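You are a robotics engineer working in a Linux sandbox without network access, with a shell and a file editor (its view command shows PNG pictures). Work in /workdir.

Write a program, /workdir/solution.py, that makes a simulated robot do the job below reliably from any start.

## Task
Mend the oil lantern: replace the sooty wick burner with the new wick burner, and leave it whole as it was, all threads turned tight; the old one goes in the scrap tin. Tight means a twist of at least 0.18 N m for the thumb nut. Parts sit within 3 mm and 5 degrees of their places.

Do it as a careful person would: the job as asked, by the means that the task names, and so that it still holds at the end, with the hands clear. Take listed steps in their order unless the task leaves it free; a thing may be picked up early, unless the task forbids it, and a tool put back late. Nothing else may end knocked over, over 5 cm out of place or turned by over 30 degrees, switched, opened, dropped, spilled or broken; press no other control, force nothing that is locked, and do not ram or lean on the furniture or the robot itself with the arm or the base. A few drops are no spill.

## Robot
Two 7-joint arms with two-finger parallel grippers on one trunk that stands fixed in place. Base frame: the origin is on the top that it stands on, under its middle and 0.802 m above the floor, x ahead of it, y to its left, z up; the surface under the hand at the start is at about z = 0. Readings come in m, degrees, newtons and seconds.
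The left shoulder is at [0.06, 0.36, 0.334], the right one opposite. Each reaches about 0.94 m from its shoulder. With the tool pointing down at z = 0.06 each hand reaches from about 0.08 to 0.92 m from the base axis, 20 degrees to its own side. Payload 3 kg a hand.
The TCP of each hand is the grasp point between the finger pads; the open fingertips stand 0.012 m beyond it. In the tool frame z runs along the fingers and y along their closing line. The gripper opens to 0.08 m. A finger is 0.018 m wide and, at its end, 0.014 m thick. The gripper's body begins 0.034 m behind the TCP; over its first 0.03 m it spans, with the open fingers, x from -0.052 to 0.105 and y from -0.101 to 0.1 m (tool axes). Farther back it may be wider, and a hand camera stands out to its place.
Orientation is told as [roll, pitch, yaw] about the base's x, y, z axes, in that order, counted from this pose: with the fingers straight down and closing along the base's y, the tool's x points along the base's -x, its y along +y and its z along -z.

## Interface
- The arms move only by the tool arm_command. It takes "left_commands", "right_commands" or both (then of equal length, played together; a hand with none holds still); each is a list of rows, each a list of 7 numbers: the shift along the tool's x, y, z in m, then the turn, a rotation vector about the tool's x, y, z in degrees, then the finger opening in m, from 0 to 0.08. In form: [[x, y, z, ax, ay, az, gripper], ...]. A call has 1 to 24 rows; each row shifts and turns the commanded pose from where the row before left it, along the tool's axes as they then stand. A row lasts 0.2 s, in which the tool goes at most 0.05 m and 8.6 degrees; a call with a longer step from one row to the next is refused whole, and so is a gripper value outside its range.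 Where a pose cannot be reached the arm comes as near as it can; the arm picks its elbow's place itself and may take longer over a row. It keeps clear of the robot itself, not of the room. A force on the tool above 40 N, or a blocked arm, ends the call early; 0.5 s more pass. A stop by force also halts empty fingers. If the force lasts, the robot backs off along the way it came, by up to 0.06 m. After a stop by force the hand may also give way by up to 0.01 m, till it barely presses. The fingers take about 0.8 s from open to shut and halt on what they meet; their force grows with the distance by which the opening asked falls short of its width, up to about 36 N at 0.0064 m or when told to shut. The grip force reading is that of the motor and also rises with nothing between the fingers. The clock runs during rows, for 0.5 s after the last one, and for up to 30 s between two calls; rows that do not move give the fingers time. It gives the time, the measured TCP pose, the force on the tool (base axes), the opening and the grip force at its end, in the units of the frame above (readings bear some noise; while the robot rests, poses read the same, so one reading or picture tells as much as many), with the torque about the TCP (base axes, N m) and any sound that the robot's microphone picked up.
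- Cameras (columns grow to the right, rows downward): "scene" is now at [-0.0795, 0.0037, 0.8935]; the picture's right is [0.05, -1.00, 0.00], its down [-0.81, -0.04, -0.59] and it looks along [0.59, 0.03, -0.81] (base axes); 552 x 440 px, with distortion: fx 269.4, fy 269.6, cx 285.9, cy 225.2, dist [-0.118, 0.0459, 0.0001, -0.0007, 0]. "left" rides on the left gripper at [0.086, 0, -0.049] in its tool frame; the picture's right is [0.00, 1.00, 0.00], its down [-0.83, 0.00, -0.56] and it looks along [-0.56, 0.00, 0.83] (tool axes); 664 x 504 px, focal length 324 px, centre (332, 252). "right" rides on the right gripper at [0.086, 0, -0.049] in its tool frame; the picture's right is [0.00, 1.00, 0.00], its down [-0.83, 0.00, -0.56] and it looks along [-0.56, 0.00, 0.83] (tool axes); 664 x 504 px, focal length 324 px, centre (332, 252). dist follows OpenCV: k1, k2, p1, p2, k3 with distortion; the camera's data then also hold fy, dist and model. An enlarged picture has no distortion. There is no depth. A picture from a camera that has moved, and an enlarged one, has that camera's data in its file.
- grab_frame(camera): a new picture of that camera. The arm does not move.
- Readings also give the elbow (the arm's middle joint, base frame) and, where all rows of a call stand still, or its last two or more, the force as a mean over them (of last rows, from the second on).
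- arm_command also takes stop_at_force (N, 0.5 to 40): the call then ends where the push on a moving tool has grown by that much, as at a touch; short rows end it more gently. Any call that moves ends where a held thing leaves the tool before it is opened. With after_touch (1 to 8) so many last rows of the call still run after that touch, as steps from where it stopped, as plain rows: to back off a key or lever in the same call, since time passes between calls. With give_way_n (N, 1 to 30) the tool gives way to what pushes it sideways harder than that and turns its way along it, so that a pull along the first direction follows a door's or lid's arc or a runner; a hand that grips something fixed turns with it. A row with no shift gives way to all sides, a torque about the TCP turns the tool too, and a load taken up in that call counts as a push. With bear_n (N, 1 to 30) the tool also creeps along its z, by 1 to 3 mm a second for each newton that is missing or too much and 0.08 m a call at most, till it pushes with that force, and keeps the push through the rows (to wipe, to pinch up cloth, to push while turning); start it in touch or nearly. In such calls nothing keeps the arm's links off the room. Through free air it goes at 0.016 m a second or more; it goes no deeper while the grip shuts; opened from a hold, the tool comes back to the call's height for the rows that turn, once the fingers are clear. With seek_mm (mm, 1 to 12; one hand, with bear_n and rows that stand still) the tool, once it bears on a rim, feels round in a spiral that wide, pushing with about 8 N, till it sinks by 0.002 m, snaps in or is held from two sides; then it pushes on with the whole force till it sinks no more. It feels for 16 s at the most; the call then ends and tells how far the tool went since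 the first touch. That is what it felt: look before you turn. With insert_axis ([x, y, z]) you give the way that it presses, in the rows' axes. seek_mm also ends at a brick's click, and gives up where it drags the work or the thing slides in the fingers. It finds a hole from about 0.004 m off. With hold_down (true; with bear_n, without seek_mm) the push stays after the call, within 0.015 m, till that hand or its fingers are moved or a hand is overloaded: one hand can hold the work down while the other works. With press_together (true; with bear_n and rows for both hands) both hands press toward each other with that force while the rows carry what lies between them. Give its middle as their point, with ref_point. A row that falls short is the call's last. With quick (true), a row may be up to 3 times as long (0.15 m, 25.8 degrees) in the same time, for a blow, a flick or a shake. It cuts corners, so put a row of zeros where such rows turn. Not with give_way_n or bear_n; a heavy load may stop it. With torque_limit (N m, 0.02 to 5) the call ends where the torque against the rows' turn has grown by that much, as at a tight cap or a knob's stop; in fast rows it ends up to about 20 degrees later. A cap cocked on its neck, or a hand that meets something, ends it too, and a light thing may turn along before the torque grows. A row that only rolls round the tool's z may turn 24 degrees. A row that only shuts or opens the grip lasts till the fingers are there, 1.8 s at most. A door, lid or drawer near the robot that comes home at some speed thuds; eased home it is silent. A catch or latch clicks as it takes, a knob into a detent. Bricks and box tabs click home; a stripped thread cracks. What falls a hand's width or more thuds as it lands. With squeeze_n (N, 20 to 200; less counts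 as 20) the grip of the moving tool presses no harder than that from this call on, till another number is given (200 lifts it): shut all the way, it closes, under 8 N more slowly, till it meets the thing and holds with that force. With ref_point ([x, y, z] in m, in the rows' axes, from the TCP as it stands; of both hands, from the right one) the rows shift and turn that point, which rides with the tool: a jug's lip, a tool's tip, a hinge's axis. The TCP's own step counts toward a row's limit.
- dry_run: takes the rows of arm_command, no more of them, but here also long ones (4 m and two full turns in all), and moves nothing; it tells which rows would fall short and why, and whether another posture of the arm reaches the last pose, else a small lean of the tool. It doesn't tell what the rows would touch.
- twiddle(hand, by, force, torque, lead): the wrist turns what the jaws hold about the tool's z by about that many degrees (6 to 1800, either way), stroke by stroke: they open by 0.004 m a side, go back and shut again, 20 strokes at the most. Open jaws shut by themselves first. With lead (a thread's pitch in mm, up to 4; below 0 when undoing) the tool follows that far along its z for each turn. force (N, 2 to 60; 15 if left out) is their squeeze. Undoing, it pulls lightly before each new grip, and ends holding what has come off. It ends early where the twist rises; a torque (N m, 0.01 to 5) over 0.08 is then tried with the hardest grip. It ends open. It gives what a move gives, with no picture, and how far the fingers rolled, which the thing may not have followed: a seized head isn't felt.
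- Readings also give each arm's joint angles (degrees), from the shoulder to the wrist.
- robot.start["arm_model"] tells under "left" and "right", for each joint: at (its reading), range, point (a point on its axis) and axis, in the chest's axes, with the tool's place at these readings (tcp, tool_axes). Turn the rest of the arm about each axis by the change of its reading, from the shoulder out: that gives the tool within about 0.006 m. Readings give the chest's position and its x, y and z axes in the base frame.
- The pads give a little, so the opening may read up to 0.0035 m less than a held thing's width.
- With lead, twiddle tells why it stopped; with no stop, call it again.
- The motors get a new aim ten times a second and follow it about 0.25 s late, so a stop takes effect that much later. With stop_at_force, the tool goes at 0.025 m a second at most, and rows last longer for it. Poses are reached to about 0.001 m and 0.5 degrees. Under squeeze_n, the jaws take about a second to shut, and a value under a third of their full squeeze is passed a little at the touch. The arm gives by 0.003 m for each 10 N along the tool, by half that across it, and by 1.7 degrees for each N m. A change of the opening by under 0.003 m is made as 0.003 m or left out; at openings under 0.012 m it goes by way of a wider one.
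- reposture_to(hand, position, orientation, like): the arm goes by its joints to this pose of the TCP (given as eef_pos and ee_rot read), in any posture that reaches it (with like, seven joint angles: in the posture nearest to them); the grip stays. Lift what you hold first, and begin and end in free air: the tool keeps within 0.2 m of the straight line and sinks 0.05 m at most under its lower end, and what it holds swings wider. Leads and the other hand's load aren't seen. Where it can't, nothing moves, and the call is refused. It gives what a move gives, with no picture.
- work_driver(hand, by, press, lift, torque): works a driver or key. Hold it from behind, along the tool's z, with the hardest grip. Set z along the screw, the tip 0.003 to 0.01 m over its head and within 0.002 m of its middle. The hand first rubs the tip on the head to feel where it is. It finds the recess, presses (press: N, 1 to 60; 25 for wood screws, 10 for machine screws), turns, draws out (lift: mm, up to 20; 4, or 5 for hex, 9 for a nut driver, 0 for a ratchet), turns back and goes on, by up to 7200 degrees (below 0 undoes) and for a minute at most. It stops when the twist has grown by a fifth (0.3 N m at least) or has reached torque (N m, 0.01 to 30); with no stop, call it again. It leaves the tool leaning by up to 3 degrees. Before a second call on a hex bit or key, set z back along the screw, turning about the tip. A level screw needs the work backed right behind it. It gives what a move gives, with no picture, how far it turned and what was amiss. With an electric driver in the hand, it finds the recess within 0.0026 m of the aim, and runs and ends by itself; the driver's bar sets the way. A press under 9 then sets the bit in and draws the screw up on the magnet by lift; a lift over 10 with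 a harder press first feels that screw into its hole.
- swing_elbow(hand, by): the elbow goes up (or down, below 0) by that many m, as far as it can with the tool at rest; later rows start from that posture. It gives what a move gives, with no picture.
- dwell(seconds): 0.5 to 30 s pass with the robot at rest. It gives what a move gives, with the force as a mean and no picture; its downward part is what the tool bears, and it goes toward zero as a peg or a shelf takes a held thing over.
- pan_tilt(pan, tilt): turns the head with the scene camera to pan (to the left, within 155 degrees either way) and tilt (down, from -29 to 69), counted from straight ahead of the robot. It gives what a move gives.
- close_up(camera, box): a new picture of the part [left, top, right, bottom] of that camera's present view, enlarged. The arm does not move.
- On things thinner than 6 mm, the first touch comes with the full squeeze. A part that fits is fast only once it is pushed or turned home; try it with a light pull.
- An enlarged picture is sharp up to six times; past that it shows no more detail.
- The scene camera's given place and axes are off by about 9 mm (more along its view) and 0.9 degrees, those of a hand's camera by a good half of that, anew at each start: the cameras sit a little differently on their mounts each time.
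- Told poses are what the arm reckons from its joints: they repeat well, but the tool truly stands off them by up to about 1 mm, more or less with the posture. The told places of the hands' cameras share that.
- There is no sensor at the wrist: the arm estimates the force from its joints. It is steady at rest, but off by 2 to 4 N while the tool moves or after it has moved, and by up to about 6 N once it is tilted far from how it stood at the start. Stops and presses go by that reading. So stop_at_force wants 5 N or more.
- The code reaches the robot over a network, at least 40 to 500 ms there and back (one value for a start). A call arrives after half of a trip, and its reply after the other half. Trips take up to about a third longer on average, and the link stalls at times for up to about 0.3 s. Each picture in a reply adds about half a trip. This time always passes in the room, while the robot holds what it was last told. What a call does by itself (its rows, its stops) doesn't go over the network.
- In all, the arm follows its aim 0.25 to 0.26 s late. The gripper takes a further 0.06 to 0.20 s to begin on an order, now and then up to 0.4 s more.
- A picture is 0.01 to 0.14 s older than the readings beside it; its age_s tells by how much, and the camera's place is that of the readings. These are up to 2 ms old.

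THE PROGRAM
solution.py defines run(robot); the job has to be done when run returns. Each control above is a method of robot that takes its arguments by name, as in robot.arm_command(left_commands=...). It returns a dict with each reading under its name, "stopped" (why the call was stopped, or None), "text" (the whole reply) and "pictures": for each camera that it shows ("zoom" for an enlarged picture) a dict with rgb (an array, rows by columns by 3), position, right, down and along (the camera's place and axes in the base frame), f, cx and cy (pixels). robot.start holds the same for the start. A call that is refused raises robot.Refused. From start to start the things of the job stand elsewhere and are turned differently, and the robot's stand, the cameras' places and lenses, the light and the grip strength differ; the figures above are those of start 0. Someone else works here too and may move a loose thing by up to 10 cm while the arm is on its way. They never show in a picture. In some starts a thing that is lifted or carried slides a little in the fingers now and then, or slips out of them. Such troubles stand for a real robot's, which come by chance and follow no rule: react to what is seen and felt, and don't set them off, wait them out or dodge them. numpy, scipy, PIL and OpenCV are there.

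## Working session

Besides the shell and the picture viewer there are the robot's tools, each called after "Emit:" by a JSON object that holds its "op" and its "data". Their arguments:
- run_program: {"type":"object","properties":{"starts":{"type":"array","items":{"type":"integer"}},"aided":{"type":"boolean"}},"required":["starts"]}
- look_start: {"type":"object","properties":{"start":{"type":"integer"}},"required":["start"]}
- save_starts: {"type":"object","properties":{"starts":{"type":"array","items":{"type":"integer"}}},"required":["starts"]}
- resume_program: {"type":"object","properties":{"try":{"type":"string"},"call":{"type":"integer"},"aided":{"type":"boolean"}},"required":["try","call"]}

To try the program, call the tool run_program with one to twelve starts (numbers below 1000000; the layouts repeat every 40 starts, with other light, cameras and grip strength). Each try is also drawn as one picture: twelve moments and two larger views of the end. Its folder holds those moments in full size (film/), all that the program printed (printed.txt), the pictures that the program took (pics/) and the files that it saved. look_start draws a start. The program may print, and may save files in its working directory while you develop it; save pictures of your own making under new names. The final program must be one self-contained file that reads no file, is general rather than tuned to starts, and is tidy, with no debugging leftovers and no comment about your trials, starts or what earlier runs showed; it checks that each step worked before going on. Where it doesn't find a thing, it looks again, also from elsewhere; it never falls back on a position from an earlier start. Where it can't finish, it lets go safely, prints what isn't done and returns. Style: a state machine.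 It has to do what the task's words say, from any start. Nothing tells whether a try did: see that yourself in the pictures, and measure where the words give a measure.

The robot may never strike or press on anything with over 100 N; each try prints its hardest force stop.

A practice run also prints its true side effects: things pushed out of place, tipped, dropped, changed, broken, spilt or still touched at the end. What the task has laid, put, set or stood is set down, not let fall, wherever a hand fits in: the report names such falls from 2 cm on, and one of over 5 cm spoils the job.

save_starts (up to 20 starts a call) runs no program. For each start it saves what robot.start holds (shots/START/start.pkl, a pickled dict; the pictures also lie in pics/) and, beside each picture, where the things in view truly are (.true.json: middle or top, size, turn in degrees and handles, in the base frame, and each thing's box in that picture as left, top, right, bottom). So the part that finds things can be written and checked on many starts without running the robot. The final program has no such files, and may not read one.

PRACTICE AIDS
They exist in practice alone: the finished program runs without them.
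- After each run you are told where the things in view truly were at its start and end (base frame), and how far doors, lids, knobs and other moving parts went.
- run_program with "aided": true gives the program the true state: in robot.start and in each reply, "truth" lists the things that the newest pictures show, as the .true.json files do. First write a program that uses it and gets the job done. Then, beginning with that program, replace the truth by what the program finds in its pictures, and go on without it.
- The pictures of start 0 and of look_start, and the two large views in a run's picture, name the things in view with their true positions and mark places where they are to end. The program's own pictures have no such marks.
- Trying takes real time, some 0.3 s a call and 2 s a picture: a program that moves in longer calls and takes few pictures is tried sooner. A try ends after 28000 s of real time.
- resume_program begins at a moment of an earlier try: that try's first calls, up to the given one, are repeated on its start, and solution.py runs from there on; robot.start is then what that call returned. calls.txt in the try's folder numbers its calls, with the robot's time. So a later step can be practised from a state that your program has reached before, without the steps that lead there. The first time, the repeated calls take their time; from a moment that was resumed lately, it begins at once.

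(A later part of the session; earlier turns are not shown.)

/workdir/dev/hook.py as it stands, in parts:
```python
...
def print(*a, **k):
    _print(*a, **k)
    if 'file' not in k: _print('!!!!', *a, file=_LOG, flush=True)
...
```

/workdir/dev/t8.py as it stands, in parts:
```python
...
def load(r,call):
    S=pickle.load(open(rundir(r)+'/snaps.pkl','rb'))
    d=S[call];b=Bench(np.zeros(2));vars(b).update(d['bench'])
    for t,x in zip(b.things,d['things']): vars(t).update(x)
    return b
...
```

Emit:
{"op": "run_program", "data": {"starts": [32023,33024,34025,35026,36027,37028,38029,39030,40031,41032,42033,43034]}}

```text
start 32023: the program ran to its end; ended at 1426 s after 690 calls; force stops 0; side effects: none; picture: runs/070_start32023/film.png
truly, at the start (base frame, m): lantern base middle [0.576, -0.031, 0.088], turned 91.0 degrees; new wick burner middle [0.751, -0.352, 0.033], turned 56.0 degrees; glass chimney middle [0.576, -0.031, 0.1], turned 91.0 degrees; lantern hood middle [0.576, -0.031, 0.17], turned 91.0 degrees; thumb nut middle [0.577, -0.083, 0.163], turned 91.0 degrees; thumb nut middle [0.575, 0.021, 0.163], turned 91.0 degrees; sooty wick burner middle [0.576, -0.031, 0.073], turned 91.0 degrees; scrap tin top [0.645, 0.199, 0.014], turned 90.0 degrees; scrap tin middle [0.645, 0.199, 0.025], turned 90.0 degrees; grey work board middle [0.631, -0.131, 0.01], turned 90.0 degrees; lantern leaflet middle [0.292, -0.189, 0.133], turned 80.0 degrees
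truly, at the end (base frame, m): lantern base middle [0.576, -0.037, 0.088], turned 89.0 degrees; new wick burner middle [0.576, -0.037, 0.073], turned 138.0 degrees; glass chimney middle [0.576, -0.036, 0.1], turned 89.0 degrees; lantern hood middle [0.577, -0.037, 0.17], turned 89.0 degrees; thumb nut middle [0.575, -0.089, 0.163], turned -29.0 degrees; thumb nut middle [0.577, 0.015, 0.163], turned 133.0 degrees; sooty wick burner middle [0.652, 0.207, 0.037], turned 38.0 degrees; scrap tin top [0.645, 0.199, 0.014], turned 90.0 degrees; lantern leaflet middle [0.292, -0.189, 0.133], turned 80.0 degrees
The lantern is mended.

start 33024: the program ran to its end; ended at 1358 s after 735 calls; force stops 0; side effects: none; picture: runs/070_start33024/film.png
truly, at the start (base frame, m): lantern base middle [0.735, -0.226, 0.088], turned 56.0 degrees; new wick burner middle [0.575, -0.33, 0.033], turned 126.0 degrees; glass chimney middle [0.735, -0.226, 0.1], turned 56.0 degrees; lantern hood middle [0.735, -0.226, 0.17], turned 56.0 degrees; thumb nut middle [0.706, -0.269, 0.163], turned 56.0 degrees; thumb nut middle [0.764, -0.183, 0.163], turned 56.0 degrees; sooty wick burner middle [0.735, -0.226, 0.073], turned 56.0 degrees; scrap tin top [0.654, 0.143, 0.014], turned 90.0 degrees; scrap tin middle [0.654, 0.143, 0.025], turned 90.0 degrees; lantern leaflet middle [0.31, -0.171, 0.133], turned 95.0 degrees; grey work board middle [0.641, -0.187, 0.01], turned 90.0 degrees
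truly, at the end (base frame, m): lantern base middle [0.737, -0.22, 0.088], turned 48.0 degrees; new wick burner middle [0.737, -0.22, 0.073], turned 137.0 degrees; glass chimney middle [0.738, -0.22, 0.1], turned 47.0 degrees; lantern hood middle [0.738, -0.22, 0.17], turned 48.0 degrees; thumb nut middle [0.702, -0.259, 0.163], turned 113.0 degrees; thumb nut middle [0.771, -0.181, 0.163], turned 165.0 degrees; sooty wick burner middle [0.657, 0.146, 0.037], turned 35.0 degrees; scrap tin top [0.655, 0.143, 0.014], turned 90.0 degrees; lantern leaflet middle [0.31, -0.171, 0.133], turned 95.0 degrees
FIT: the second thumb nut slipped out of the fingers
The lantern is mended.

start 34025: the program ran to its end; ended at 1332 s after 720 calls; force stops 0; side effects: none; picture: runs/070_start34025/film.png
truly, at the start (base frame, m): lantern base middle [0.73, -0.161, 0.088], turned 61.0 degrees; new wick burner middle [0.606, -0.161, 0.033], turned 168.0 degrees; glass chimney middle [0.73, -0.161, 0.1], turned 61.0 degrees; lantern hood middle [0.73, -0.161, 0.17], turned 61.0 degrees; thumb nut middle [0.705, -0.207, 0.163], turned 61.0 degrees; thumb nut middle [0.755, -0.116, 0.163], turned 61.0 degrees; sooty wick burner middle [0.73, -0.161, 0.073], turned 61.0 degrees; scrap tin top [0.642, 0.228, 0.014], turned 90.0 degrees; scrap tin middle [0.642, 0.228, 0.025], turned 90.0 degrees; lantern leaflet middle [0.314, -0.171, 0.133], turned 86.0 degrees; grey work board middle [0.628, -0.102, 0.01], turned 90.0 degrees
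truly, at the end (base frame, m): lantern base middle [0.734, -0.158, 0.088], turned 54.0 degrees; new wick burner middle [0.734, -0.158, 0.073], turned 167.0 degrees; glass chimney middle [0.735, -0.158, 0.1], turned 53.0 degrees; lantern hood middle [0.734, -0.158, 0.17], turned 54.0 degrees; thumb nut middle [0.704, -0.2, 0.163], turned -17.0 degrees; thumb nut middle [0.764, -0.116, 0.163], turned -69.0 degrees; sooty wick burner middle [0.651, 0.236, 0.037], turned 36.0 degrees; scrap tin top [0.642, 0.228, 0.014], turned 90.0 degrees; lantern leaflet middle [0.314, -0.171, 0.133], turned 86.0 degrees
FIT: the first thumb nut slipped out of the fingers
The lantern is mended.

start 35026: the program ran to its end; ended at 1225 s after 783 calls; force stops 0; side effects: none; picture: runs/070_start35026/film.png
truly, at the start (base frame, m): lantern base middle [0.505, -0.155, 0.088], turned 34.0 degrees; new wick burner middle [0.718, -0.321, 0.033], turned -168.0 degrees; glass chimney middle [0.505, -0.155, 0.1], turned 34.0 degrees; lantern hood middle [0.505, -0.155, 0.17], turned 34.0 degrees; thumb nut middle [0.462, -0.184, 0.163], turned 34.0 degrees; thumb nut middle [0.548, -0.126, 0.163], turned 34.0 degrees; sooty wick burner middle [0.505, -0.155, 0.073], turned 34.0 degrees; scrap tin top [0.596, 0.171, 0.014], turned 91.0 degrees; scrap tin middle [0.596, 0.171, 0.025], turned 91.0 degrees; lantern leaflet middle [0.263, -0.202, 0.133], turned 84.0 degrees; grey work board middle [0.584, -0.16, 0.01], turned 91.0 degrees
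truly, at the end (base frame, m): lantern base middle [0.504, -0.156, 0.088], turned 30.0 degrees; new wick burner middle [0.503, -0.156, 0.073], turned -156.0 degrees; glass chimney middle [0.503, -0.155, 0.1], turned 30.0 degrees; lantern hood middle [0.503, -0.156, 0.17], turned 31.0 degrees; thumb nut middle [0.459, -0.182, 0.163], turned 93.0 degrees; thumb nut middle [0.548, -0.129, 0.163], turned 93.0 degrees; sooty wick burner middle [0.597, 0.171, 0.037], turned 36.0 degrees; scrap tin top [0.597, 0.171, 0.014], turned 91.0 degrees; lantern leaflet middle [0.263, -0.202, 0.133], turned 84.0 degrees
APPROACH: the hood does not stand where it should
The lantern is mended.

start 36027: the program ran to its end; ended at 1617 s after 808 calls; force stops 0; side effects: none; picture: runs/070_start36027/film.png
truly, at the start (base frame, m): lantern base middle [0.537, -0.085, 0.088], turned 50.0 degrees; new wick burner middle [0.642, -0.42, 0.033], turned 125.0 degrees; glass chimney middle [0.537, -0.085, 0.1], turned 50.0 degrees; lantern hood middle [0.537, -0.085, 0.17], turned 50.0 degrees; thumb nut middle [0.504, -0.125, 0.163], turned 50.0 degrees; thumb nut middle [0.57, -0.045, 0.163], turned 50.0 degrees; sooty wick burner middle [0.537, -0.085, 0.073], turned 50.0 degrees; scrap tin top [0.593, 0.168, 0.014], turned 90.0 degrees; grey work board middle [0.581, -0.162, 0.01], turned 90.0 degrees; scrap tin middle [0.593, 0.168, 0.025], turned 90.0 degrees; lantern leaflet middle [0.27, -0.117, 0.133], turned 90.0 degrees
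truly, at the end (base frame, m): lantern base middle [0.537, -0.083, 0.088], turned 47.0 degrees; new wick burner middle [0.536, -0.083, 0.073], turned 12.0 degrees; glass chimney middle [0.537, -0.082, 0.1], turned 46.0 degrees; lantern hood middle [0.536, -0.082, 0.17], turned 47.0 degrees; thumb nut middle [0.501, -0.121, 0.163], turned 109.0 degrees; thumb nut middle [0.572, -0.045, 0.163], turned 108.0 degrees; sooty wick burner middle [0.594, 0.169, 0.037], turned 35.0 degrees; scrap tin top [0.594, 0.168, 0.014], turned 90.0 degrees; lantern leaflet middle [0.27, -0.117, 0.133], turned 90.0 degrees
APPROACH: the new burner does not stand where it should
STAND_UP: the new burner slipped out of the fingers
The lantern is mended.

start 37028: the program ran to its end; ended at 1461 s after 769 calls; force stops 0; side effects: none; picture: runs/070_start37028/film.png
truly, at the start (base frame, m): lantern base middle [0.58, -0.097, 0.088], turned 144.0 degrees; new wick burner middle [0.693, -0.448, 0.033], turned -143.0 degrees; glass chimney middle [0.58, -0.097, 0.1], turned 144.0 degrees; lantern hood middle [0.58, -0.097, 0.17], turned 144.0 degrees; thumb nut middle [0.623, -0.128, 0.163], turned 144.0 degrees; thumb nut middle [0.538, -0.067, 0.163], turned 144.0 degrees; sooty wick burner middle [0.58, -0.097, 0.073], turned 144.0 degrees; scrap tin top [0.605, 0.16, 0.014], turned 90.0 degrees; grey work board middle [0.59, -0.17, 0.01], turned 90.0 degrees; scrap tin middle [0.605, 0.16, 0.025], turned 90.0 degrees
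truly, at the end (base frame, m): lantern base middle [0.579, -0.093, 0.088], turned 150.0 degrees; new wick burner middle [0.579, -0.093, 0.073], turned -91.0 degrees; glass chimney middle [0.579, -0.093, 0.1], turned 149.0 degrees; lantern hood middle [0.579, -0.092, 0.17], turned 150.0 degrees; thumb nut middle [0.624, -0.12, 0.163], turned 30.0 degrees; thumb nut middle [0.534, -0.067, 0.163], turned -148.0 degrees; sooty wick burner middle [0.607, 0.161, 0.037], turned 145.0 degrees; scrap tin top [0.605, 0.16, 0.014], turned 90.0 degrees; lantern leaflet middle [0.26, -0.136, 0.133], turned 91.0 degrees
The lantern is mended.

start 38029: the program ran to its end; ended at 1444 s after 822 calls; force stops 0; side effects: none; picture: runs/070_start38029/film.png
truly, at the start (base frame, m): lantern base middle [0.645, -0.071, 0.088], turned 135.0 degrees; new wick burner middle [0.659, -0.303, 0.033], turned -180.0 degrees; glass chimney middle [0.645, -0.071, 0.1], turned 135.0 degrees; lantern hood middle [0.645, -0.071, 0.17], turned 135.0 degrees; thumb nut middle [0.682, -0.108, 0.163], turned 135.0 degrees; thumb nut middle [0.609, -0.034, 0.163], turned 135.0 degrees; sooty wick burner middle [0.645, -0.071, 0.073], turned 135.0 degrees; scrap tin top [0.652, 0.182, 0.014], turned 90.0 degrees; scrap tin middle [0.652, 0.182, 0.025], turned 90.0 degrees; grey work board middle [0.639, -0.148, 0.01], turned 90.0 degrees; lantern leaflet middle [0.29, -0.107, 0.133], turned 98.0 degrees
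truly, at the end (base frame, m): lantern base middle [0.643, -0.07, 0.088], turned 139.0 degrees; new wick burner middle [0.643, -0.069, 0.073], turned 179.0 degrees; glass chimney middle [0.643, -0.07, 0.1], turned 139.0 degrees; lantern hood middle [0.643, -0.07, 0.17], turned 139.0 degrees; thumb nut middle [0.682, -0.104, 0.163], turned 3.0 degrees; thumb nut middle [0.604, -0.035, 0.163], turned 40.0 degrees; sooty wick burner middle [0.663, 0.186, 0.03], turned 106.0 degrees; scrap tin top [0.652, 0.18, 0.014], turned 90.0 degrees; lantern leaflet middle [0.29, -0.107, 0.133], turned 98.0 degrees
PARK: the second thumb nut slipped out of the fingers
TAKE_OFF: the sooty burner slipped out of the fingers
The lantern is mended.

start 39030: the program ran to its end; ended at 1319 s after 743 calls; force stops 0; side effects: none; picture: runs/070_start39030/film.png
truly, at the start (base frame, m): lantern base middle [0.7, -0.098, 0.088], turned 54.0 degrees; new wick burner middle [0.713, -0.38, 0.033], turned 47.0 degrees; glass chimney middle [0.7, -0.098, 0.1], turned 54.0 degrees; lantern hood middle [0.7, -0.098, 0.17], turned 54.0 degrees; thumb nut middle [0.669, -0.139, 0.163], turned 54.0 degrees; thumb nut middle [0.73, -0.056, 0.163], turned 54.0 degrees; sooty wick burner middle [0.7, -0.098, 0.073], turned 54.0 degrees; scrap tin top [0.654, 0.221, 0.014], turned 90.0 degrees; scrap tin middle [0.654, 0.221, 0.025], turned 90.0 degrees; lantern leaflet middle [0.286, -0.091, 0.133], turned 97.0 degrees; grey work board middle [0.639, -0.109, 0.01], turned 90.0 degrees
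truly, at the end (base frame, m): lantern base middle [0.701, -0.095, 0.088], turned 50.0 degrees; new wick burner middle [0.701, -0.095, 0.073], turned 114.0 degrees; glass chimney middle [0.701, -0.095, 0.1], turned 50.0 degrees; lantern hood middle [0.701, -0.095, 0.17], turned 51.0 degrees; thumb nut middle [0.667, -0.135, 0.163], turned 130.0 degrees; thumb nut middle [0.734, -0.055, 0.163], turned 88.0 degrees; sooty wick burner middle [0.66, 0.229, 0.037], turned 34.0 degrees; scrap tin top [0.655, 0.221, 0.014], turned 90.0 degrees
PARK: the second thumb nut slipped out of the fingers
The lantern is mended.

start 40031: the program ran to its end; ended at 1341 s after 769 calls; force stops 0; side effects: none; picture: runs/070_start40031/film.png
truly, at the start (base frame, m): lantern base middle [0.558, -0.14, 0.088], turned 96.0 degrees; new wick burner middle [0.73, -0.318, 0.033], turned 71.0 degrees; glass chimney middle [0.558, -0.14, 0.1], turned 96.0 degrees; lantern hood middle [0.558, -0.14, 0.17], turned 96.0 degrees; thumb nut middle [0.563, -0.191, 0.163], turned 96.0 degrees; thumb nut middle [0.553, -0.088, 0.163], turned 96.0 degrees; sooty wick burner middle [0.558, -0.14, 0.073], turned 96.0 degrees; scrap tin top [0.659, 0.183, 0.014], turned 90.0 degrees; scrap tin middle [0.659, 0.183, 0.025], turned 90.0 degrees; grey work board middle [0.645, -0.147, 0.01], turned 90.0 degrees; lantern leaflet middle [0.322, -0.08, 0.133], turned 94.0 degrees
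truly, at the end (base frame, m): lantern base middle [0.558, -0.137, 0.088], turned 95.0 degrees; new wick burner middle [0.557, -0.137, 0.073], turned 128.0 degrees; glass chimney middle [0.558, -0.137, 0.1], turned 95.0 degrees; lantern hood middle [0.558, -0.138, 0.17], turned 96.0 degrees; thumb nut middle [0.562, -0.189, 0.163], turned -94.0 degrees; thumb nut middle [0.553, -0.086, 0.163], turned 158.0 degrees; sooty wick burner middle [0.667, 0.19, 0.037], turned 37.0 degrees; scrap tin top [0.659, 0.183, 0.014], turned 90.0 degrees; lantern leaflet middle [0.322, -0.08, 0.133], turned 94.0 degrees
PICK_UP: the hood slipped out of the fingers
PICK_UP: the first thumb nut slipped out of the fingers
RETRIEVE: the first thumb nut slipped out of the fingers
The lantern is mended.

start 41032: the program ran to its end; ended at 1287 s after 703 calls; force stops 0; side effects: none; picture: runs/070_start41032/film.png
truly, at the start (base frame, m): lantern base middle [0.517, -0.059, 0.088], turned 66.0 degrees; new wick burner middle [0.7, -0.322, 0.033], turned -170.0 degrees; glass chimney middle [0.517, -0.059, 0.1], turned 66.0 degrees; lantern hood middle [0.517, -0.059, 0.17], turned 66.0 degrees; thumb nut middle [0.496, -0.107, 0.163], turned 66.0 degrees; thumb nut middle [0.538, -0.012, 0.163], turned 66.0 degrees; sooty wick burner middle [0.517, -0.059, 0.073], turned 66.0 degrees; scrap tin top [0.604, 0.169, 0.014], turned 90.0 degrees; lantern leaflet middle [0.25, -0.13, 0.133], turned 93.0 degrees; grey work board middle [0.591, -0.161, 0.01], turned 90.0 degrees; scrap tin middle [0.604, 0.169, 0.025], turned 90.0 degrees
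truly, at the end (base frame, m): lantern base middle [0.516, -0.053, 0.088], turned 66.0 degrees; new wick burner middle [0.516, -0.053, 0.073], turned -142.0 degrees; glass chimney middle [0.516, -0.053, 0.1], turned 65.0 degrees; lantern hood middle [0.517, -0.053, 0.17], turned 66.0 degrees; thumb nut middle [0.495, -0.101, 0.163], turned -52.0 degrees; thumb nut middle [0.537, -0.006, 0.163], turned -70.0 degrees; sooty wick burner middle [0.605, 0.17, 0.037], turned 44.0 degrees; scrap tin top [0.604, 0.169, 0.014], turned 90.0 degrees; lantern leaflet middle [0.25, -0.13, 0.133], turned 93.0 degrees
The lantern is mended.

start 42033: the program ran to its end; ended at 1299 s after 647 calls; force stops 0; side effects: none; picture: runs/070_start42033/film.png
truly, at the start (base frame, m): lantern base middle [0.588, -0.058, 0.088], turned 114.0 degrees; new wick burner middle [0.675, -0.228, 0.033], turned 34.0 degrees; glass chimney middle [0.588, -0.058, 0.1], turned 114.0 degrees; lantern hood middle [0.588, -0.058, 0.17], turned 114.0 degrees; thumb nut middle [0.609, -0.105, 0.163], turned 114.0 degrees; thumb nut middle [0.567, -0.01, 0.163], turned 114.0 degrees; sooty wick burner middle [0.588, -0.058, 0.073], turned 114.0 degrees; scrap tin top [0.648, 0.193, 0.014], turned 91.0 degrees; scrap tin middle [0.648, 0.193, 0.025], turned 91.0 degrees; lantern leaflet middle [0.291, -0.101, 0.133], turned 97.0 degrees
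truly, at the end (base frame, m): lantern base middle [0.59, -0.037, 0.088], turned 107.0 degrees; new wick burner middle [0.59, -0.036, 0.073], turned -5.0 degrees; glass chimney middle [0.59, -0.036, 0.1], turned 108.0 degrees; lantern hood middle [0.591, -0.037, 0.17], turned 108.0 degrees; thumb nut middle [0.605, -0.086, 0.163], turned 171.0 degrees; thumb nut middle [0.574, 0.013, 0.163], turned 162.0 degrees; sooty wick burner middle [0.655, 0.197, 0.037], turned 146.0 degrees; scrap tin top [0.649, 0.193, 0.014], turned 91.0 degrees; lantern leaflet middle [0.291, -0.101, 0.133], turned 97.0 degrees
The lantern is mended.

start 43034: the program ran to its end; ended at 1499 s after 734 calls; force stops 0; side effects: none; picture: runs/070_start43034/film.png
truly, at the start (base frame, m): lantern base middle [0.668, -0.091, 0.088], turned 129.0 degrees; new wick burner middle [0.687, -0.384, 0.033], turned 95.0 degrees; glass chimney middle [0.668, -0.091, 0.1], turned 129.0 degrees; lantern hood middle [0.668, -0.091, 0.17], turned 129.0 degrees; thumb nut middle [0.701, -0.132, 0.163], turned 129.0 degrees; thumb nut middle [0.636, -0.051, 0.163], turned 129.0 degrees; sooty wick burner middle [0.668, -0.091, 0.073], turned 129.0 degrees; scrap tin top [0.655, 0.207, 0.014], turned 89.0 degrees; lantern leaflet middle [0.301, -0.138, 0.133], turned 82.0 degrees; scrap tin middle [0.655, 0.207, 0.025], turned 89.0 degrees; grey work board middle [0.634, -0.122, 0.01], turned 89.0 degrees
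truly, at the end (base frame, m): lantern base middle [0.666, -0.089, 0.088], turned 135.0 degrees; new wick burner middle [0.666, -0.088, 0.073], turned 148.0 degrees; glass chimney middle [0.666, -0.088, 0.1], turned 134.0 degrees; lantern hood middle [0.666, -0.088, 0.17], turned 135.0 degrees; thumb nut middle [0.703, -0.125, 0.163], turned -74.0 degrees; thumb nut middle [0.629, -0.052, 0.163], turned 1.0 degrees; sooty wick burner middle [0.663, 0.214, 0.037], turned 144.0 degrees; scrap tin top [0.655, 0.208, 0.014], turned 89.0 degrees; lantern leaflet middle [0.301, -0.138, 0.133], turned 82.0 degrees
PICK_UP: the first thumb nut slipped out of the fingers
PICK_UP: the first thumb nut slipped out of the fingers
The lantern is mended.
```

View /workdir/runs/070_start38029/film.png

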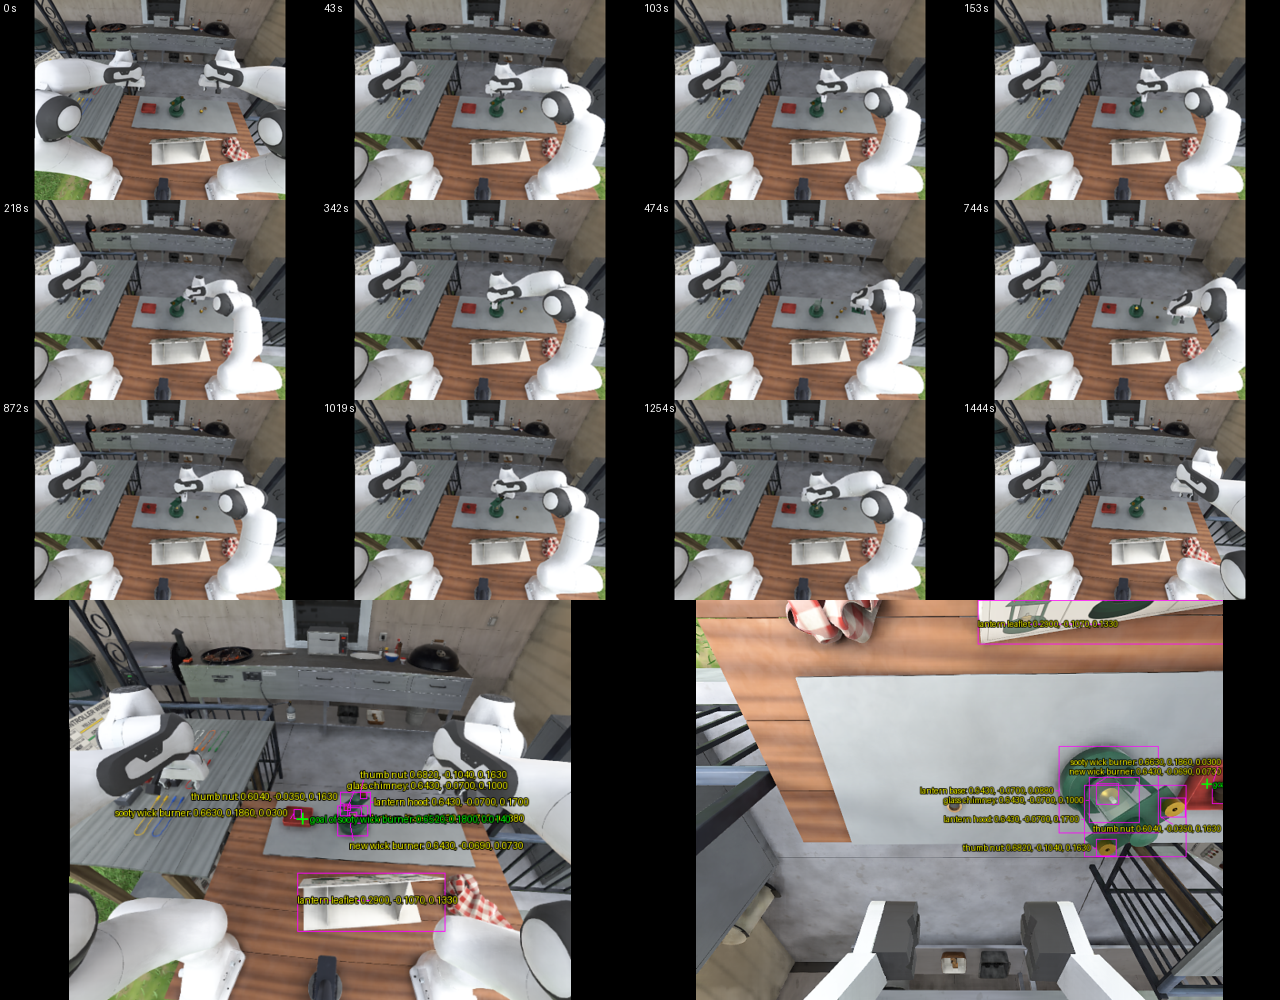

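View /workdir/runs/070_start42033/film.png

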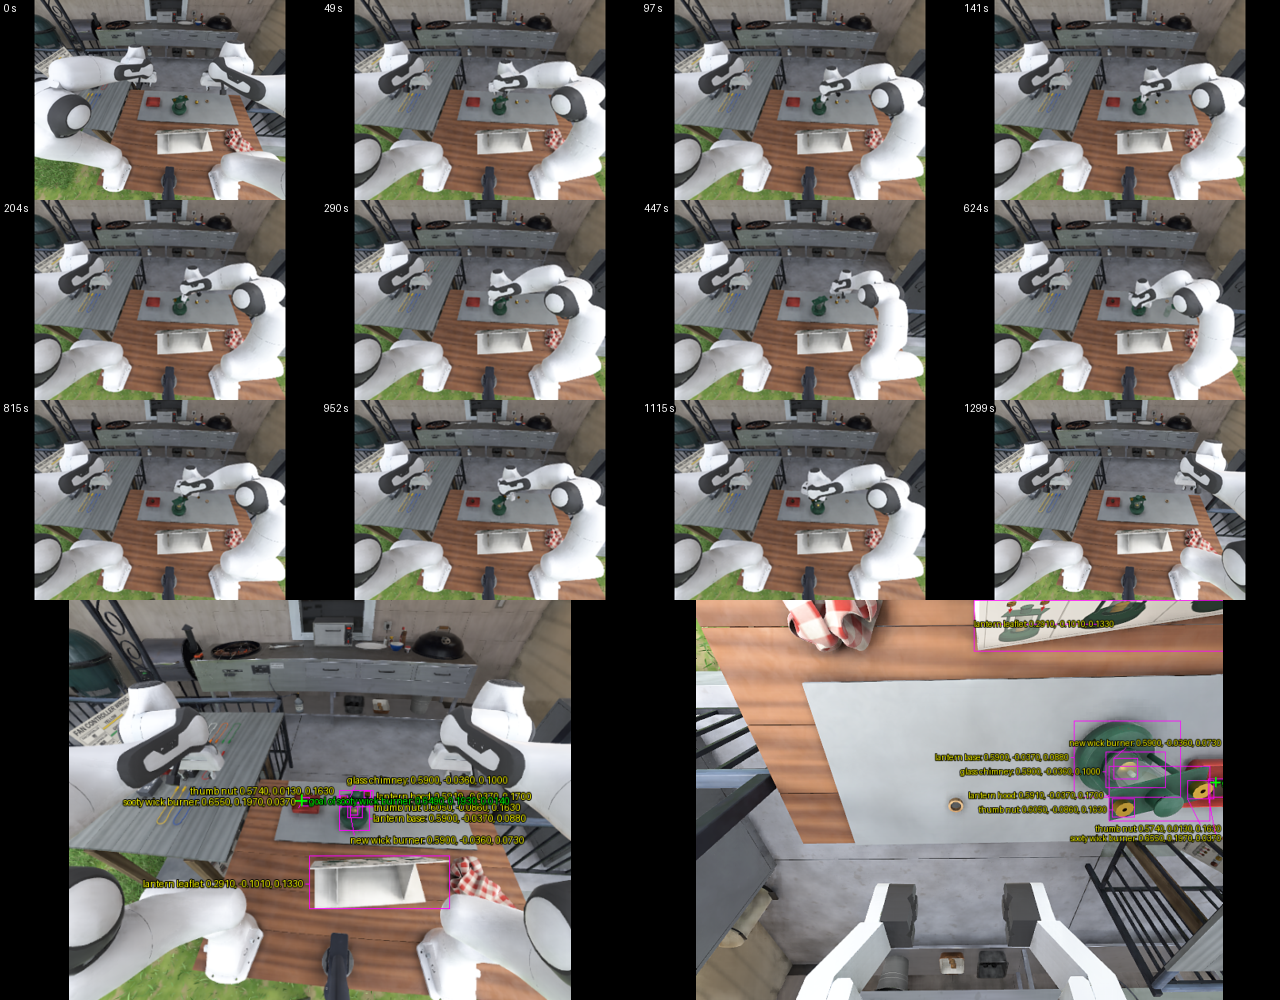

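Emit:
{"op": "run_program", "data": {"starts": [44035,45036,46037,47038,48039,49040,50041,51042,52043,53044,54045,55046]}}

```text
start 44035: the program ran to its end; ended at 1262 s after 757 calls; force stops 0; side effects: none; picture: runs/071_start44035/film.png
truly, at the start (base frame, m): lantern base middle [0.629, -0.167, 0.088], turned 36.0 degrees; new wick burner middle [0.783, -0.239, 0.033], turned -150.0 degrees; glass chimney middle [0.629, -0.167, 0.1], turned 36.0 degrees; lantern hood middle [0.629, -0.167, 0.17], turned 36.0 degrees; thumb nut middle [0.586, -0.197, 0.163], turned 36.0 degrees; thumb nut middle [0.671, -0.137, 0.163], turned 36.0 degrees; sooty wick burner middle [0.629, -0.167, 0.073], turned 36.0 degrees; scrap tin top [0.656, 0.217, 0.014], turned 90.0 degrees; lantern leaflet middle [0.331, -0.033, 0.133], turned 89.0 degrees; grey work board middle [0.642, -0.113, 0.01], turned 90.0 degrees; scrap tin middle [0.656, 0.217, 0.025], turned 90.0 degrees
truly, at the end (base frame, m): lantern base middle [0.63, -0.172, 0.088], turned 39.0 degrees; new wick burner middle [0.63, -0.172, 0.073], turned -135.0 degrees; glass chimney middle [0.631, -0.171, 0.1], turned 39.0 degrees; lantern hood middle [0.63, -0.171, 0.17], turned 39.0 degrees; thumb nut middle [0.589, -0.204, 0.163], turned 122.0 degrees; thumb nut middle [0.67, -0.139, 0.163], turned 114.0 degrees; sooty wick burner middle [0.663, 0.227, 0.037], turned 29.0 degrees; scrap tin top [0.656, 0.22, 0.014], turned 88.0 degrees
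UNSCREW: the first thumb nut slipped out of the fingers
SCRAP: the sooty burner slipped out of the fingers
The lantern is mended.

start 45036: the program ran to its end; ended at 1259 s after 749 calls; force stops 0; side effects: none; picture: runs/071_start45036/film.png
truly, at the start (base frame, m): lantern base middle [0.566, -0.079, 0.088], turned 111.0 degrees; new wick burner middle [0.705, -0.384, 0.033], turned -111.0 degrees; glass chimney middle [0.566, -0.079, 0.1], turned 111.0 degrees; lantern hood middle [0.566, -0.079, 0.17], turned 111.0 degrees; thumb nut middle [0.584, -0.128, 0.163], turned 111.0 degrees; thumb nut middle [0.547, -0.031, 0.163], turned 111.0 degrees; sooty wick burner middle [0.566, -0.079, 0.073], turned 111.0 degrees; scrap tin top [0.603, 0.168, 0.014], turned 90.0 degrees; grey work board middle [0.588, -0.162, 0.01], turned 90.0 degrees; lantern leaflet middle [0.275, -0.104, 0.133], turned 92.0 degrees; scrap tin middle [0.603, 0.168, 0.025], turned 90.0 degrees
truly, at the end (base frame, m): lantern base middle [0.567, -0.072, 0.088], turned 103.0 degrees; new wick burner middle [0.567, -0.072, 0.073], turned -7.0 degrees; glass chimney middle [0.567, -0.072, 0.1], turned 98.0 degrees; lantern hood middle [0.567, -0.072, 0.17], turned 104.0 degrees; thumb nut middle [0.579, -0.122, 0.163], turned 166.0 degrees; thumb nut middle [0.554, -0.021, 0.163], turned 167.0 degrees; sooty wick burner middle [0.604, 0.169, 0.037], turned 35.0 degrees; scrap tin top [0.603, 0.168, 0.014], turned 90.0 degrees; lantern leaflet middle [0.275, -0.104, 0.133], turned 92.0 degrees
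PICK_UP: the chimney slipped out of the fingers
The lantern is mended.

start 46037: the program ran to its end; ended at 1359 s after 740 calls; force stops 0; side effects: none; picture: runs/071_start46037/film.png
truly, at the start (base frame, m): lantern base middle [0.685, -0.07, 0.088], turned 35.0 degrees; new wick burner middle [0.78, -0.395, 0.033], turned -120.0 degrees; glass chimney middle [0.685, -0.07, 0.1], turned 35.0 degrees; lantern hood middle [0.685, -0.07, 0.17], turned 35.0 degrees; thumb nut middle [0.642, -0.099, 0.163], turned 35.0 degrees; thumb nut middle [0.727, -0.04, 0.163], turned 35.0 degrees; sooty wick burner middle [0.685, -0.07, 0.073], turned 35.0 degrees; scrap tin top [0.644, 0.18, 0.014], turned 91.0 degrees; grey work board middle [0.635, -0.15, 0.01], turned 91.0 degrees; scrap tin middle [0.644, 0.18, 0.025], turned 91.0 degrees; lantern leaflet middle [0.291, -0.101, 0.133], turned 99.0 degrees
truly, at the end (base frame, m): lantern base middle [0.683, -0.068, 0.088], turned 33.0 degrees; new wick burner middle [0.683, -0.068, 0.073], turned -90.0 degrees; glass chimney middle [0.684, -0.068, 0.1], turned 43.0 degrees; lantern hood middle [0.683, -0.068, 0.17], turned 33.0 degrees; thumb nut middle [0.639, -0.096, 0.163], turned -83.0 degrees; thumb nut middle [0.727, -0.04, 0.163], turned 94.0 degrees; sooty wick burner middle [0.649, 0.186, 0.037], turned 36.0 degrees; scrap tin top [0.644, 0.18, 0.014], turned 91.0 degrees; lantern leaflet middle [0.291, -0.101, 0.133], turned 99.0 degrees
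APPROACH: the chimney does not stand where it should
The lantern is mended.

start 47038: the program ran to its end; ended at 1356 s after 695 calls; force stops 0; side effects: none; picture: runs/071_start47038/film.png
truly, at the start (base frame, m): lantern base middle [0.63, -0.039, 0.088], turned 133.0 degrees; new wick burner middle [0.777, -0.262, 0.033], turned -111.0 degrees; glass chimney middle [0.63, -0.039, 0.1], turned 133.0 degrees; lantern hood middle [0.63, -0.039, 0.17], turned 133.0 degrees; thumb nut middle [0.666, -0.077, 0.163], turned 133.0 degrees; thumb nut middle [0.595, -0.001, 0.163], turned 133.0 degrees; sooty wick burner middle [0.63, -0.039, 0.073], turned 133.0 degrees; scrap tin top [0.65, 0.226, 0.014], turned 91.0 degrees; grey work board middle [0.639, -0.104, 0.01], turned 91.0 degrees; scrap tin middle [0.65, 0.226, 0.025], turned 91.0 degrees; lantern leaflet middle [0.304, -0.159, 0.133], turned 89.0 degrees
truly, at the end (base frame, m): lantern base middle [0.625, -0.025, 0.088], turned 122.0 degrees; new wick burner middle [0.625, -0.026, 0.073], turned -113.0 degrees; glass chimney middle [0.625, -0.026, 0.1], turned 121.0 degrees; lantern hood middle [0.625, -0.025, 0.17], turned 122.0 degrees; thumb nut middle [0.652, -0.07, 0.163], turned 4.0 degrees; thumb nut middle [0.598, 0.019, 0.163], turned -112.0 degrees; sooty wick burner middle [0.657, 0.232, 0.037], turned 147.0 degrees; scrap tin top [0.65, 0.226, 0.014], turned 91.0 degrees; lantern leaflet middle [0.304, -0.159, 0.133], turned 89.0 degrees
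The lantern is mended.

start 48039: the program ran to its end; ended at 1219 s after 748 calls; force stops 0; side effects: none; picture: runs/071_start48039/film.png
truly, at the start (base frame, m): lantern base middle [0.71, -0.132, 0.088], turned 81.0 degrees; new wick burner middle [0.581, -0.143, 0.033], turned -165.0 degrees; glass chimney middle [0.71, -0.132, 0.1], turned 81.0 degrees; lantern hood middle [0.71, -0.132, 0.17], turned 81.0 degrees; thumb nut middle [0.701, -0.183, 0.163], turned 81.0 degrees; thumb nut middle [0.718, -0.081, 0.163], turned 81.0 degrees; sooty wick burner middle [0.71, -0.132, 0.073], turned 81.0 degrees; scrap tin top [0.655, 0.182, 0.014], turned 90.0 degrees; scrap tin middle [0.655, 0.182, 0.025], turned 90.0 degrees; grey work board middle [0.638, -0.148, 0.01], turned 90.0 degrees; lantern leaflet middle [0.311, -0.084, 0.133], turned 90.0 degrees
truly, at the end (base frame, m): lantern base middle [0.709, -0.138, 0.088], turned 80.0 degrees; new wick burner middle [0.71, -0.138, 0.073], turned -143.0 degrees; glass chimney middle [0.71, -0.137, 0.1], turned 80.0 degrees; lantern hood middle [0.71, -0.137, 0.17], turned 80.0 degrees; thumb nut middle [0.7, -0.189, 0.163], turned -38.0 degrees; thumb nut middle [0.718, -0.087, 0.163], turned 142.0 degrees; sooty wick burner middle [0.662, 0.188, 0.037], turned 35.0 degrees; scrap tin top [0.655, 0.182, 0.014], turned 90.0 degrees; lantern leaflet middle [0.311, -0.084, 0.133], turned 90.0 degrees
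The lantern is mended.

start 49040: the program ran to its end; ended at 1202 s after 676 calls; force stops 0; side effects: none; picture: runs/071_start49040/film.png
truly, at the start (base frame, m): lantern base middle [0.559, -0.218, 0.088], turned 117.0 degrees; new wick burner middle [0.59, -0.05, 0.033], turned -142.0 degrees; glass chimney middle [0.559, -0.218, 0.1], turned 117.0 degrees; lantern hood middle [0.559, -0.218, 0.17], turned 117.0 degrees; thumb nut middle [0.583, -0.264, 0.163], turned 117.0 degrees; thumb nut middle [0.535, -0.172, 0.163], turned 117.0 degrees; sooty wick burner middle [0.559, -0.218, 0.073], turned 117.0 degrees; scrap tin top [0.647, 0.228, 0.014], turned 90.0 degrees; scrap tin middle [0.647, 0.228, 0.025], turned 90.0 degrees; tea towel middle [0.302, -0.529, 0.023], its own corners [[0.409, -0.539, 0.003], [0.346, -0.436, 0.004], [0.346, -0.5, 0.061], [0.174, -0.684, 0.008]], 23% lying open; grey work board middle [0.632, -0.102, 0.01], turned 90.0 degrees; lantern leaflet middle [0.286, -0.114, 0.133], turned 102.0 degrees
truly, at the end (base frame, m): lantern base middle [0.568, -0.219, 0.088], turned 112.0 degrees; new wick burner middle [0.567, -0.219, 0.073], turned 175.0 degrees; glass chimney middle [0.568, -0.22, 0.1], turned 112.0 degrees; lantern hood middle [0.567, -0.22, 0.17], turned 112.0 degrees; thumb nut middle [0.587, -0.267, 0.163], turned -169.0 degrees; thumb nut middle [0.548, -0.171, 0.163], turned 135.0 degrees; sooty wick burner middle [0.654, 0.235, 0.037], turned 146.0 degrees; scrap tin top [0.647, 0.228, 0.014], turned 90.0 degrees; lantern leaflet middle [0.286, -0.114, 0.133], turned 102.0 degrees
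TAKE_OFF: the sooty burner slipped out of the fingers
The lantern is mended.

start 50041: the program ran to its end; ended at 1176 s after 709 calls; force stops 0; side effects: none; picture: runs/071_start50041/film.png
truly, at the start (base frame, m): lantern base middle [0.691, -0.18, 0.088], turned 62.0 degrees; new wick burner middle [0.713, -0.441, 0.033], turned 78.0 degrees; glass chimney middle [0.691, -0.18, 0.1], turned 62.0 degrees; lantern hood middle [0.691, -0.18, 0.17], turned 62.0 degrees; thumb nut middle [0.667, -0.226, 0.163], turned 62.0 degrees; thumb nut middle [0.716, -0.134, 0.163], turned 62.0 degrees; sooty wick burner middle [0.691, -0.18, 0.073], turned 62.0 degrees; scrap tin top [0.657, 0.163, 0.014], turned 89.0 degrees; lantern leaflet middle [0.301, -0.24, 0.133], turned 98.0 degrees; scrap tin middle [0.657, 0.163, 0.025], turned 89.0 degrees; grey work board middle [0.639, -0.166, 0.01], turned 89.0 degrees; tea towel middle [0.302, -0.579, 0.023], its own corners [[0.409, -0.589, 0.003], [0.346, -0.486, 0.004], [0.346, -0.55, 0.061], [0.174, -0.734, 0.008]], 23% lying open
truly, at the end (base frame, m): lantern base middle [0.693, -0.176, 0.088], turned 58.0 degrees; new wick burner middle [0.693, -0.176, 0.073], turned 157.0 degrees; glass chimney middle [0.693, -0.176, 0.1], turned 57.0 degrees; lantern hood middle [0.694, -0.176, 0.17], turned 58.0 degrees; thumb nut middle [0.665, -0.22, 0.163], turned 120.0 degrees; thumb nut middle [0.721, -0.133, 0.163], turned -77.0 degrees; sooty wick burner middle [0.662, 0.169, 0.037], turned 34.0 degrees; scrap tin top [0.658, 0.163, 0.014], turned 89.0 degrees; lantern leaflet middle [0.301, -0.24, 0.133], turned 98.0 degrees
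The lantern is mended.

start 51042: the program ran to its end; ended at 1284 s after 723 calls; force stops 0; side effects: none; picture: runs/071_start51042/film.png
truly, at the start (base frame, m): lantern base middle [0.734, -0.133, 0.088], turned 72.0 degrees; new wick burner middle [0.595, -0.326, 0.033], turned 41.0 degrees; glass chimney middle [0.734, -0.133, 0.1], turned 72.0 degrees; lantern hood middle [0.734, -0.133, 0.17], turned 72.0 degrees; thumb nut middle [0.718, -0.182, 0.163], turned 72.0 degrees; thumb nut middle [0.75, -0.083, 0.163], turned 72.0 degrees; sooty wick burner middle [0.734, -0.133, 0.073], turned 72.0 degrees; scrap tin top [0.655, 0.21, 0.014], turned 90.0 degrees; scrap tin middle [0.655, 0.21, 0.025], turned 90.0 degrees; lantern leaflet middle [0.334, -0.122, 0.133], turned 88.0 degrees; grey work board middle [0.64, -0.12, 0.01], turned 90.0 degrees
truly, at the end (base frame, m): lantern base middle [0.73, -0.128, 0.088], turned 67.0 degrees; new wick burner middle [0.73, -0.128, 0.073], turned 70.0 degrees; glass chimney middle [0.73, -0.127, 0.1], turned 67.0 degrees; lantern hood middle [0.73, -0.128, 0.17], turned 68.0 degrees; thumb nut middle [0.71, -0.176, 0.163], turned -59.0 degrees; thumb nut middle [0.75, -0.08, 0.163], turned 132.0 degrees; sooty wick burner middle [0.662, 0.216, 0.037], turned 35.0 degrees; scrap tin top [0.655, 0.21, 0.014], turned 90.0 degrees; lantern leaflet middle [0.334, -0.122, 0.133], turned 88.0 degrees
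The lantern is mended.

start 52043: the program ran to its end; ended at 1274 s after 783 calls; force stops 0; side effects: none; picture: runs/071_start52043/film.png
truly, at the start (base frame, m): lantern base middle [0.676, -0.103, 0.088], turned 74.0 degrees; new wick burner middle [0.756, -0.332, 0.033], turned 176.0 degrees; glass chimney middle [0.676, -0.103, 0.1], turned 74.0 degrees; lantern hood middle [0.676, -0.103, 0.17], turned 74.0 degrees; thumb nut middle [0.661, -0.153, 0.163], turned 74.0 degrees; thumb nut middle [0.69, -0.053, 0.163], turned 74.0 degrees; sooty wick burner middle [0.676, -0.103, 0.073], turned 74.0 degrees; scrap tin top [0.647, 0.211, 0.014], turned 91.0 degrees; scrap tin middle [0.647, 0.211, 0.025], turned 91.0 degrees; lantern leaflet middle [0.299, -0.169, 0.133], turned 92.0 degrees; grey work board middle [0.635, -0.119, 0.01], turned 91.0 degrees
truly, at the end (base frame, m): lantern base middle [0.671, -0.101, 0.088], turned 68.0 degrees; new wick burner middle [0.671, -0.101, 0.073], turned -124.0 degrees; glass chimney middle [0.671, -0.101, 0.1], turned 67.0 degrees; lantern hood middle [0.671, -0.101, 0.17], turned 68.0 degrees; thumb nut middle [0.651, -0.149, 0.163], turned 129.0 degrees; thumb nut middle [0.69, -0.053, 0.163], turned -56.0 degrees; sooty wick burner middle [0.653, 0.219, 0.037], turned 38.0 degrees; scrap tin top [0.647, 0.211, 0.014], turned 91.0 degrees; lantern leaflet middle [0.299, -0.169, 0.133], turned 92.0 degrees
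The lantern is mended.

start 53044: the program ran to its end; ended at 1284 s after 719 calls; force stops 0; side effects: none; picture: runs/071_start53044/film.png
truly, at the start (base frame, m): lantern base middle [0.553, -0.078, 0.088], turned 109.0 degrees; new wick burner middle [0.712, -0.188, 0.033], turned 153.0 degrees; glass chimney middle [0.553, -0.078, 0.1], turned 109.0 degrees; lantern hood middle [0.553, -0.078, 0.17], turned 109.0 degrees; thumb nut middle [0.57, -0.128, 0.163], turned 109.0 degrees; thumb nut middle [0.536, -0.029, 0.163], turned 109.0 degrees; sooty wick burner middle [0.553, -0.078, 0.073], turned 109.0 degrees; scrap tin top [0.597, 0.16, 0.014], turned 90.0 degrees; grey work board middle [0.583, -0.17, 0.01], turned 90.0 degrees; scrap tin middle [0.597, 0.16, 0.025], turned 90.0 degrees
truly, at the end (base frame, m): lantern base middle [0.554, -0.074, 0.088], turned 110.0 degrees; new wick burner middle [0.555, -0.073, 0.073], turned -147.0 degrees; glass chimney middle [0.554, -0.073, 0.1], turned 110.0 degrees; lantern hood middle [0.555, -0.072, 0.17], turned 110.0 degrees; thumb nut middle [0.572, -0.122, 0.163], turned -150.0 degrees; thumb nut middle [0.537, -0.025, 0.163], turned -152.0 degrees; sooty wick burner middle [0.597, 0.161, 0.037], turned 35.0 degrees; scrap tin top [0.598, 0.16, 0.014], turned 90.0 degrees; lantern leaflet middle [0.25, -0.123, 0.133], turned 82.0 degrees
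The lantern is mended.

start 54045: the program ran to its end; ended at 1298 s after 751 calls; force stops 0; side effects: none; picture: runs/071_start54045/film.png
truly, at the start (base frame, m): lantern base middle [0.559, -0.052, 0.088], turned 107.0 degrees; new wick burner middle [0.639, -0.433, 0.033], turned -135.0 degrees; glass chimney middle [0.559, -0.052, 0.1], turned 107.0 degrees; lantern hood middle [0.559, -0.052, 0.17], turned 107.0 degrees; thumb nut middle [0.575, -0.101, 0.163], turned 107.0 degrees; thumb nut middle [0.543, -0.002, 0.163], turned 107.0 degrees; sooty wick burner middle [0.559, -0.052, 0.073], turned 107.0 degrees; scrap tin top [0.607, 0.178, 0.014], turned 90.0 degrees; scrap tin middle [0.607, 0.178, 0.025], turned 90.0 degrees; grey work board middle [0.59, -0.152, 0.01], turned 90.0 degrees
truly, at the end (base frame, m): lantern base middle [0.562, -0.048, 0.088], turned 108.0 degrees; new wick burner middle [0.563, -0.047, 0.073], turned -15.0 degrees; glass chimney middle [0.562, -0.047, 0.1], turned 107.0 degrees; lantern hood middle [0.563, -0.047, 0.17], turned 108.0 degrees; thumb nut middle [0.578, -0.097, 0.163], turned 170.0 degrees; thumb nut middle [0.546, 0.002, 0.163], turned 152.0 degrees; sooty wick burner middle [0.611, 0.18, 0.037], turned 35.0 degrees; scrap tin top [0.608, 0.178, 0.014], turned 90.0 degrees; lantern leaflet middle [0.269, -0.105, 0.133], turned 87.0 degrees
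The lantern is mended.

start 55046: the program ran to its end; ended at 1245 s after 729 calls; force stops 0; side effects: none; picture: runs/071_start55046/film.png
truly, at the start (base frame, m): lantern base middle [0.647, -0.085, 0.088], turned 82.0 degrees; new wick burner middle [0.505, -0.101, 0.033], turned 61.0 degrees; glass chimney middle [0.647, -0.085, 0.1], turned 82.0 degrees; lantern hood middle [0.647, -0.085, 0.17], turned 82.0 degrees; thumb nut middle [0.64, -0.137, 0.163], turned 82.0 degrees; thumb nut middle [0.655, -0.034, 0.163], turned 82.0 degrees; sooty wick burner middle [0.647, -0.085, 0.073], turned 82.0 degrees; scrap tin top [0.6, 0.229, 0.014], turned 90.0 degrees; scrap tin middle [0.6, 0.229, 0.025], turned 90.0 degrees; grey work board middle [0.585, -0.101, 0.01], turned 90.0 degrees
truly, at the end (base frame, m): lantern base middle [0.644, -0.081, 0.088], turned 79.0 degrees; new wick burner middle [0.643, -0.081, 0.073], turned 75.0 degrees; glass chimney middle [0.644, -0.08, 0.1], turned 78.0 degrees; lantern hood middle [0.644, -0.081, 0.17], turned 79.0 degrees; thumb nut middle [0.634, -0.132, 0.163], turned -20.0 degrees; thumb nut middle [0.653, -0.03, 0.163], turned 123.0 degrees; sooty wick burner middle [0.605, 0.236, 0.037], turned 37.0 degrees; scrap tin top [0.6, 0.23, 0.014], turned 90.0 degrees
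PARK: the second thumb nut slipped out of the fingers
The lantern is mended.
```

```bash
cd /workdir && md5sum solution.py dev/core.py && md5sum runs/07[01]_*/solution.py | cut -d' ' -f1 | sort | uniq -c
echo "--- leftovers:"; grep -n "open(\|pickle\|truth\|_LOG\|TODO\|import os\|import time" solution.py; awk 'length>120' solution.py | wc -l
echo "--- outcomes:"; for f in runs/07[01]_*/printed.txt; do tail -1 $f; done | sort | uniq -c
echo "--- slips: tries / total"; grep -l "slipped" runs/07[01]_*/printed.txt | wc -l; cat runs/07[01]_*/printed.txt | grep -c slipped
echo "--- other:"; grep -v "slipped\|is mended" runs/07[01]_*/printed.txt
ls runs/070_start36027/pics | wc -l; ls runs/070_start36027/film
```

```text
e82889d95ed0bb06ff52b07ffc818db8  solution.py
e82889d95ed0bb06ff52b07ffc818db8  dev/core.py
     24 e82889d95ed0bb06ff52b07ffc818db8
--- leftovers:
0
--- outcomes:
     24 The lantern is mended.
--- slips: tries / total
11
16
--- other:
runs/070_start35026/printed.txt:APPROACH: the hood does not stand where it should
runs/070_start36027/printed.txt:APPROACH: the new burner does not stand where it should
runs/071_start46037/printed.txt:APPROACH: the chimney does not stand where it should
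356
00_0s.png
01_72s.png
02_110s.png
03_181s.png
04_258s.png
05_398s.png
06_555s.png
07_815s.png
08_957s.png
09_1178s.png
10_1377s.png
11_1617s.png
```

```bash
cd /workdir && python3 - <<'EOF'
import glob,json,cv2,numpy as np
# the hand camera's pictures that point nearest the new burner's first place, in order
run='runs/070_start36027';P=np.array([0.642,-0.42,0.03]);ims=[]
for f in sorted(glob.glob(run+'/pics/*_right.json'),key=lambda x:int(x.split('/')[-1].split('_')[0])):
    d=json.load(open(f));l=(P-d['position'])@np.column_stack([d[k] for k in('right','down','along')])
    u=l[:2]/l[2]*324+(332,252)
    if 0<l[2]<0.5 and 40<u[0]<624 and 40<u[1]<400:
        im=cv2.imread(f[:-4]+'png');cv2.circle(im,tuple(int(x) for x in u),28,(255,0,255),1);cv2.putText(im,f.split('/')[-1][:3],(8,36),0,1.2,(0,255,255),2);ims.append((f.split('/')[-1][:3],im))
print([n for n,_ in ims])
sel=[ims[i][1] for i in np.unique(np.linspace(0,len(ims)-1,min(len(ims),16)).astype(int))]
sel+=[np.zeros_like(sel[0])]*(-len(sel)%4)
cv2.imwrite('v/m2.png',cv2.resize(np.vstack([np.hstack(sel[i:i+4]) for i in range(0,len(sel),4)]),None,fx=.65,fy=.65,interpolation=cv2.INTER_AREA))
EOF
```

```text
['000', '014', '274', '303', '326', '329', '332', '334', '336', '351', '353', '355', '373', '375', '378', '381', '384', '404', '407', '429', '439', '446', '641']
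```

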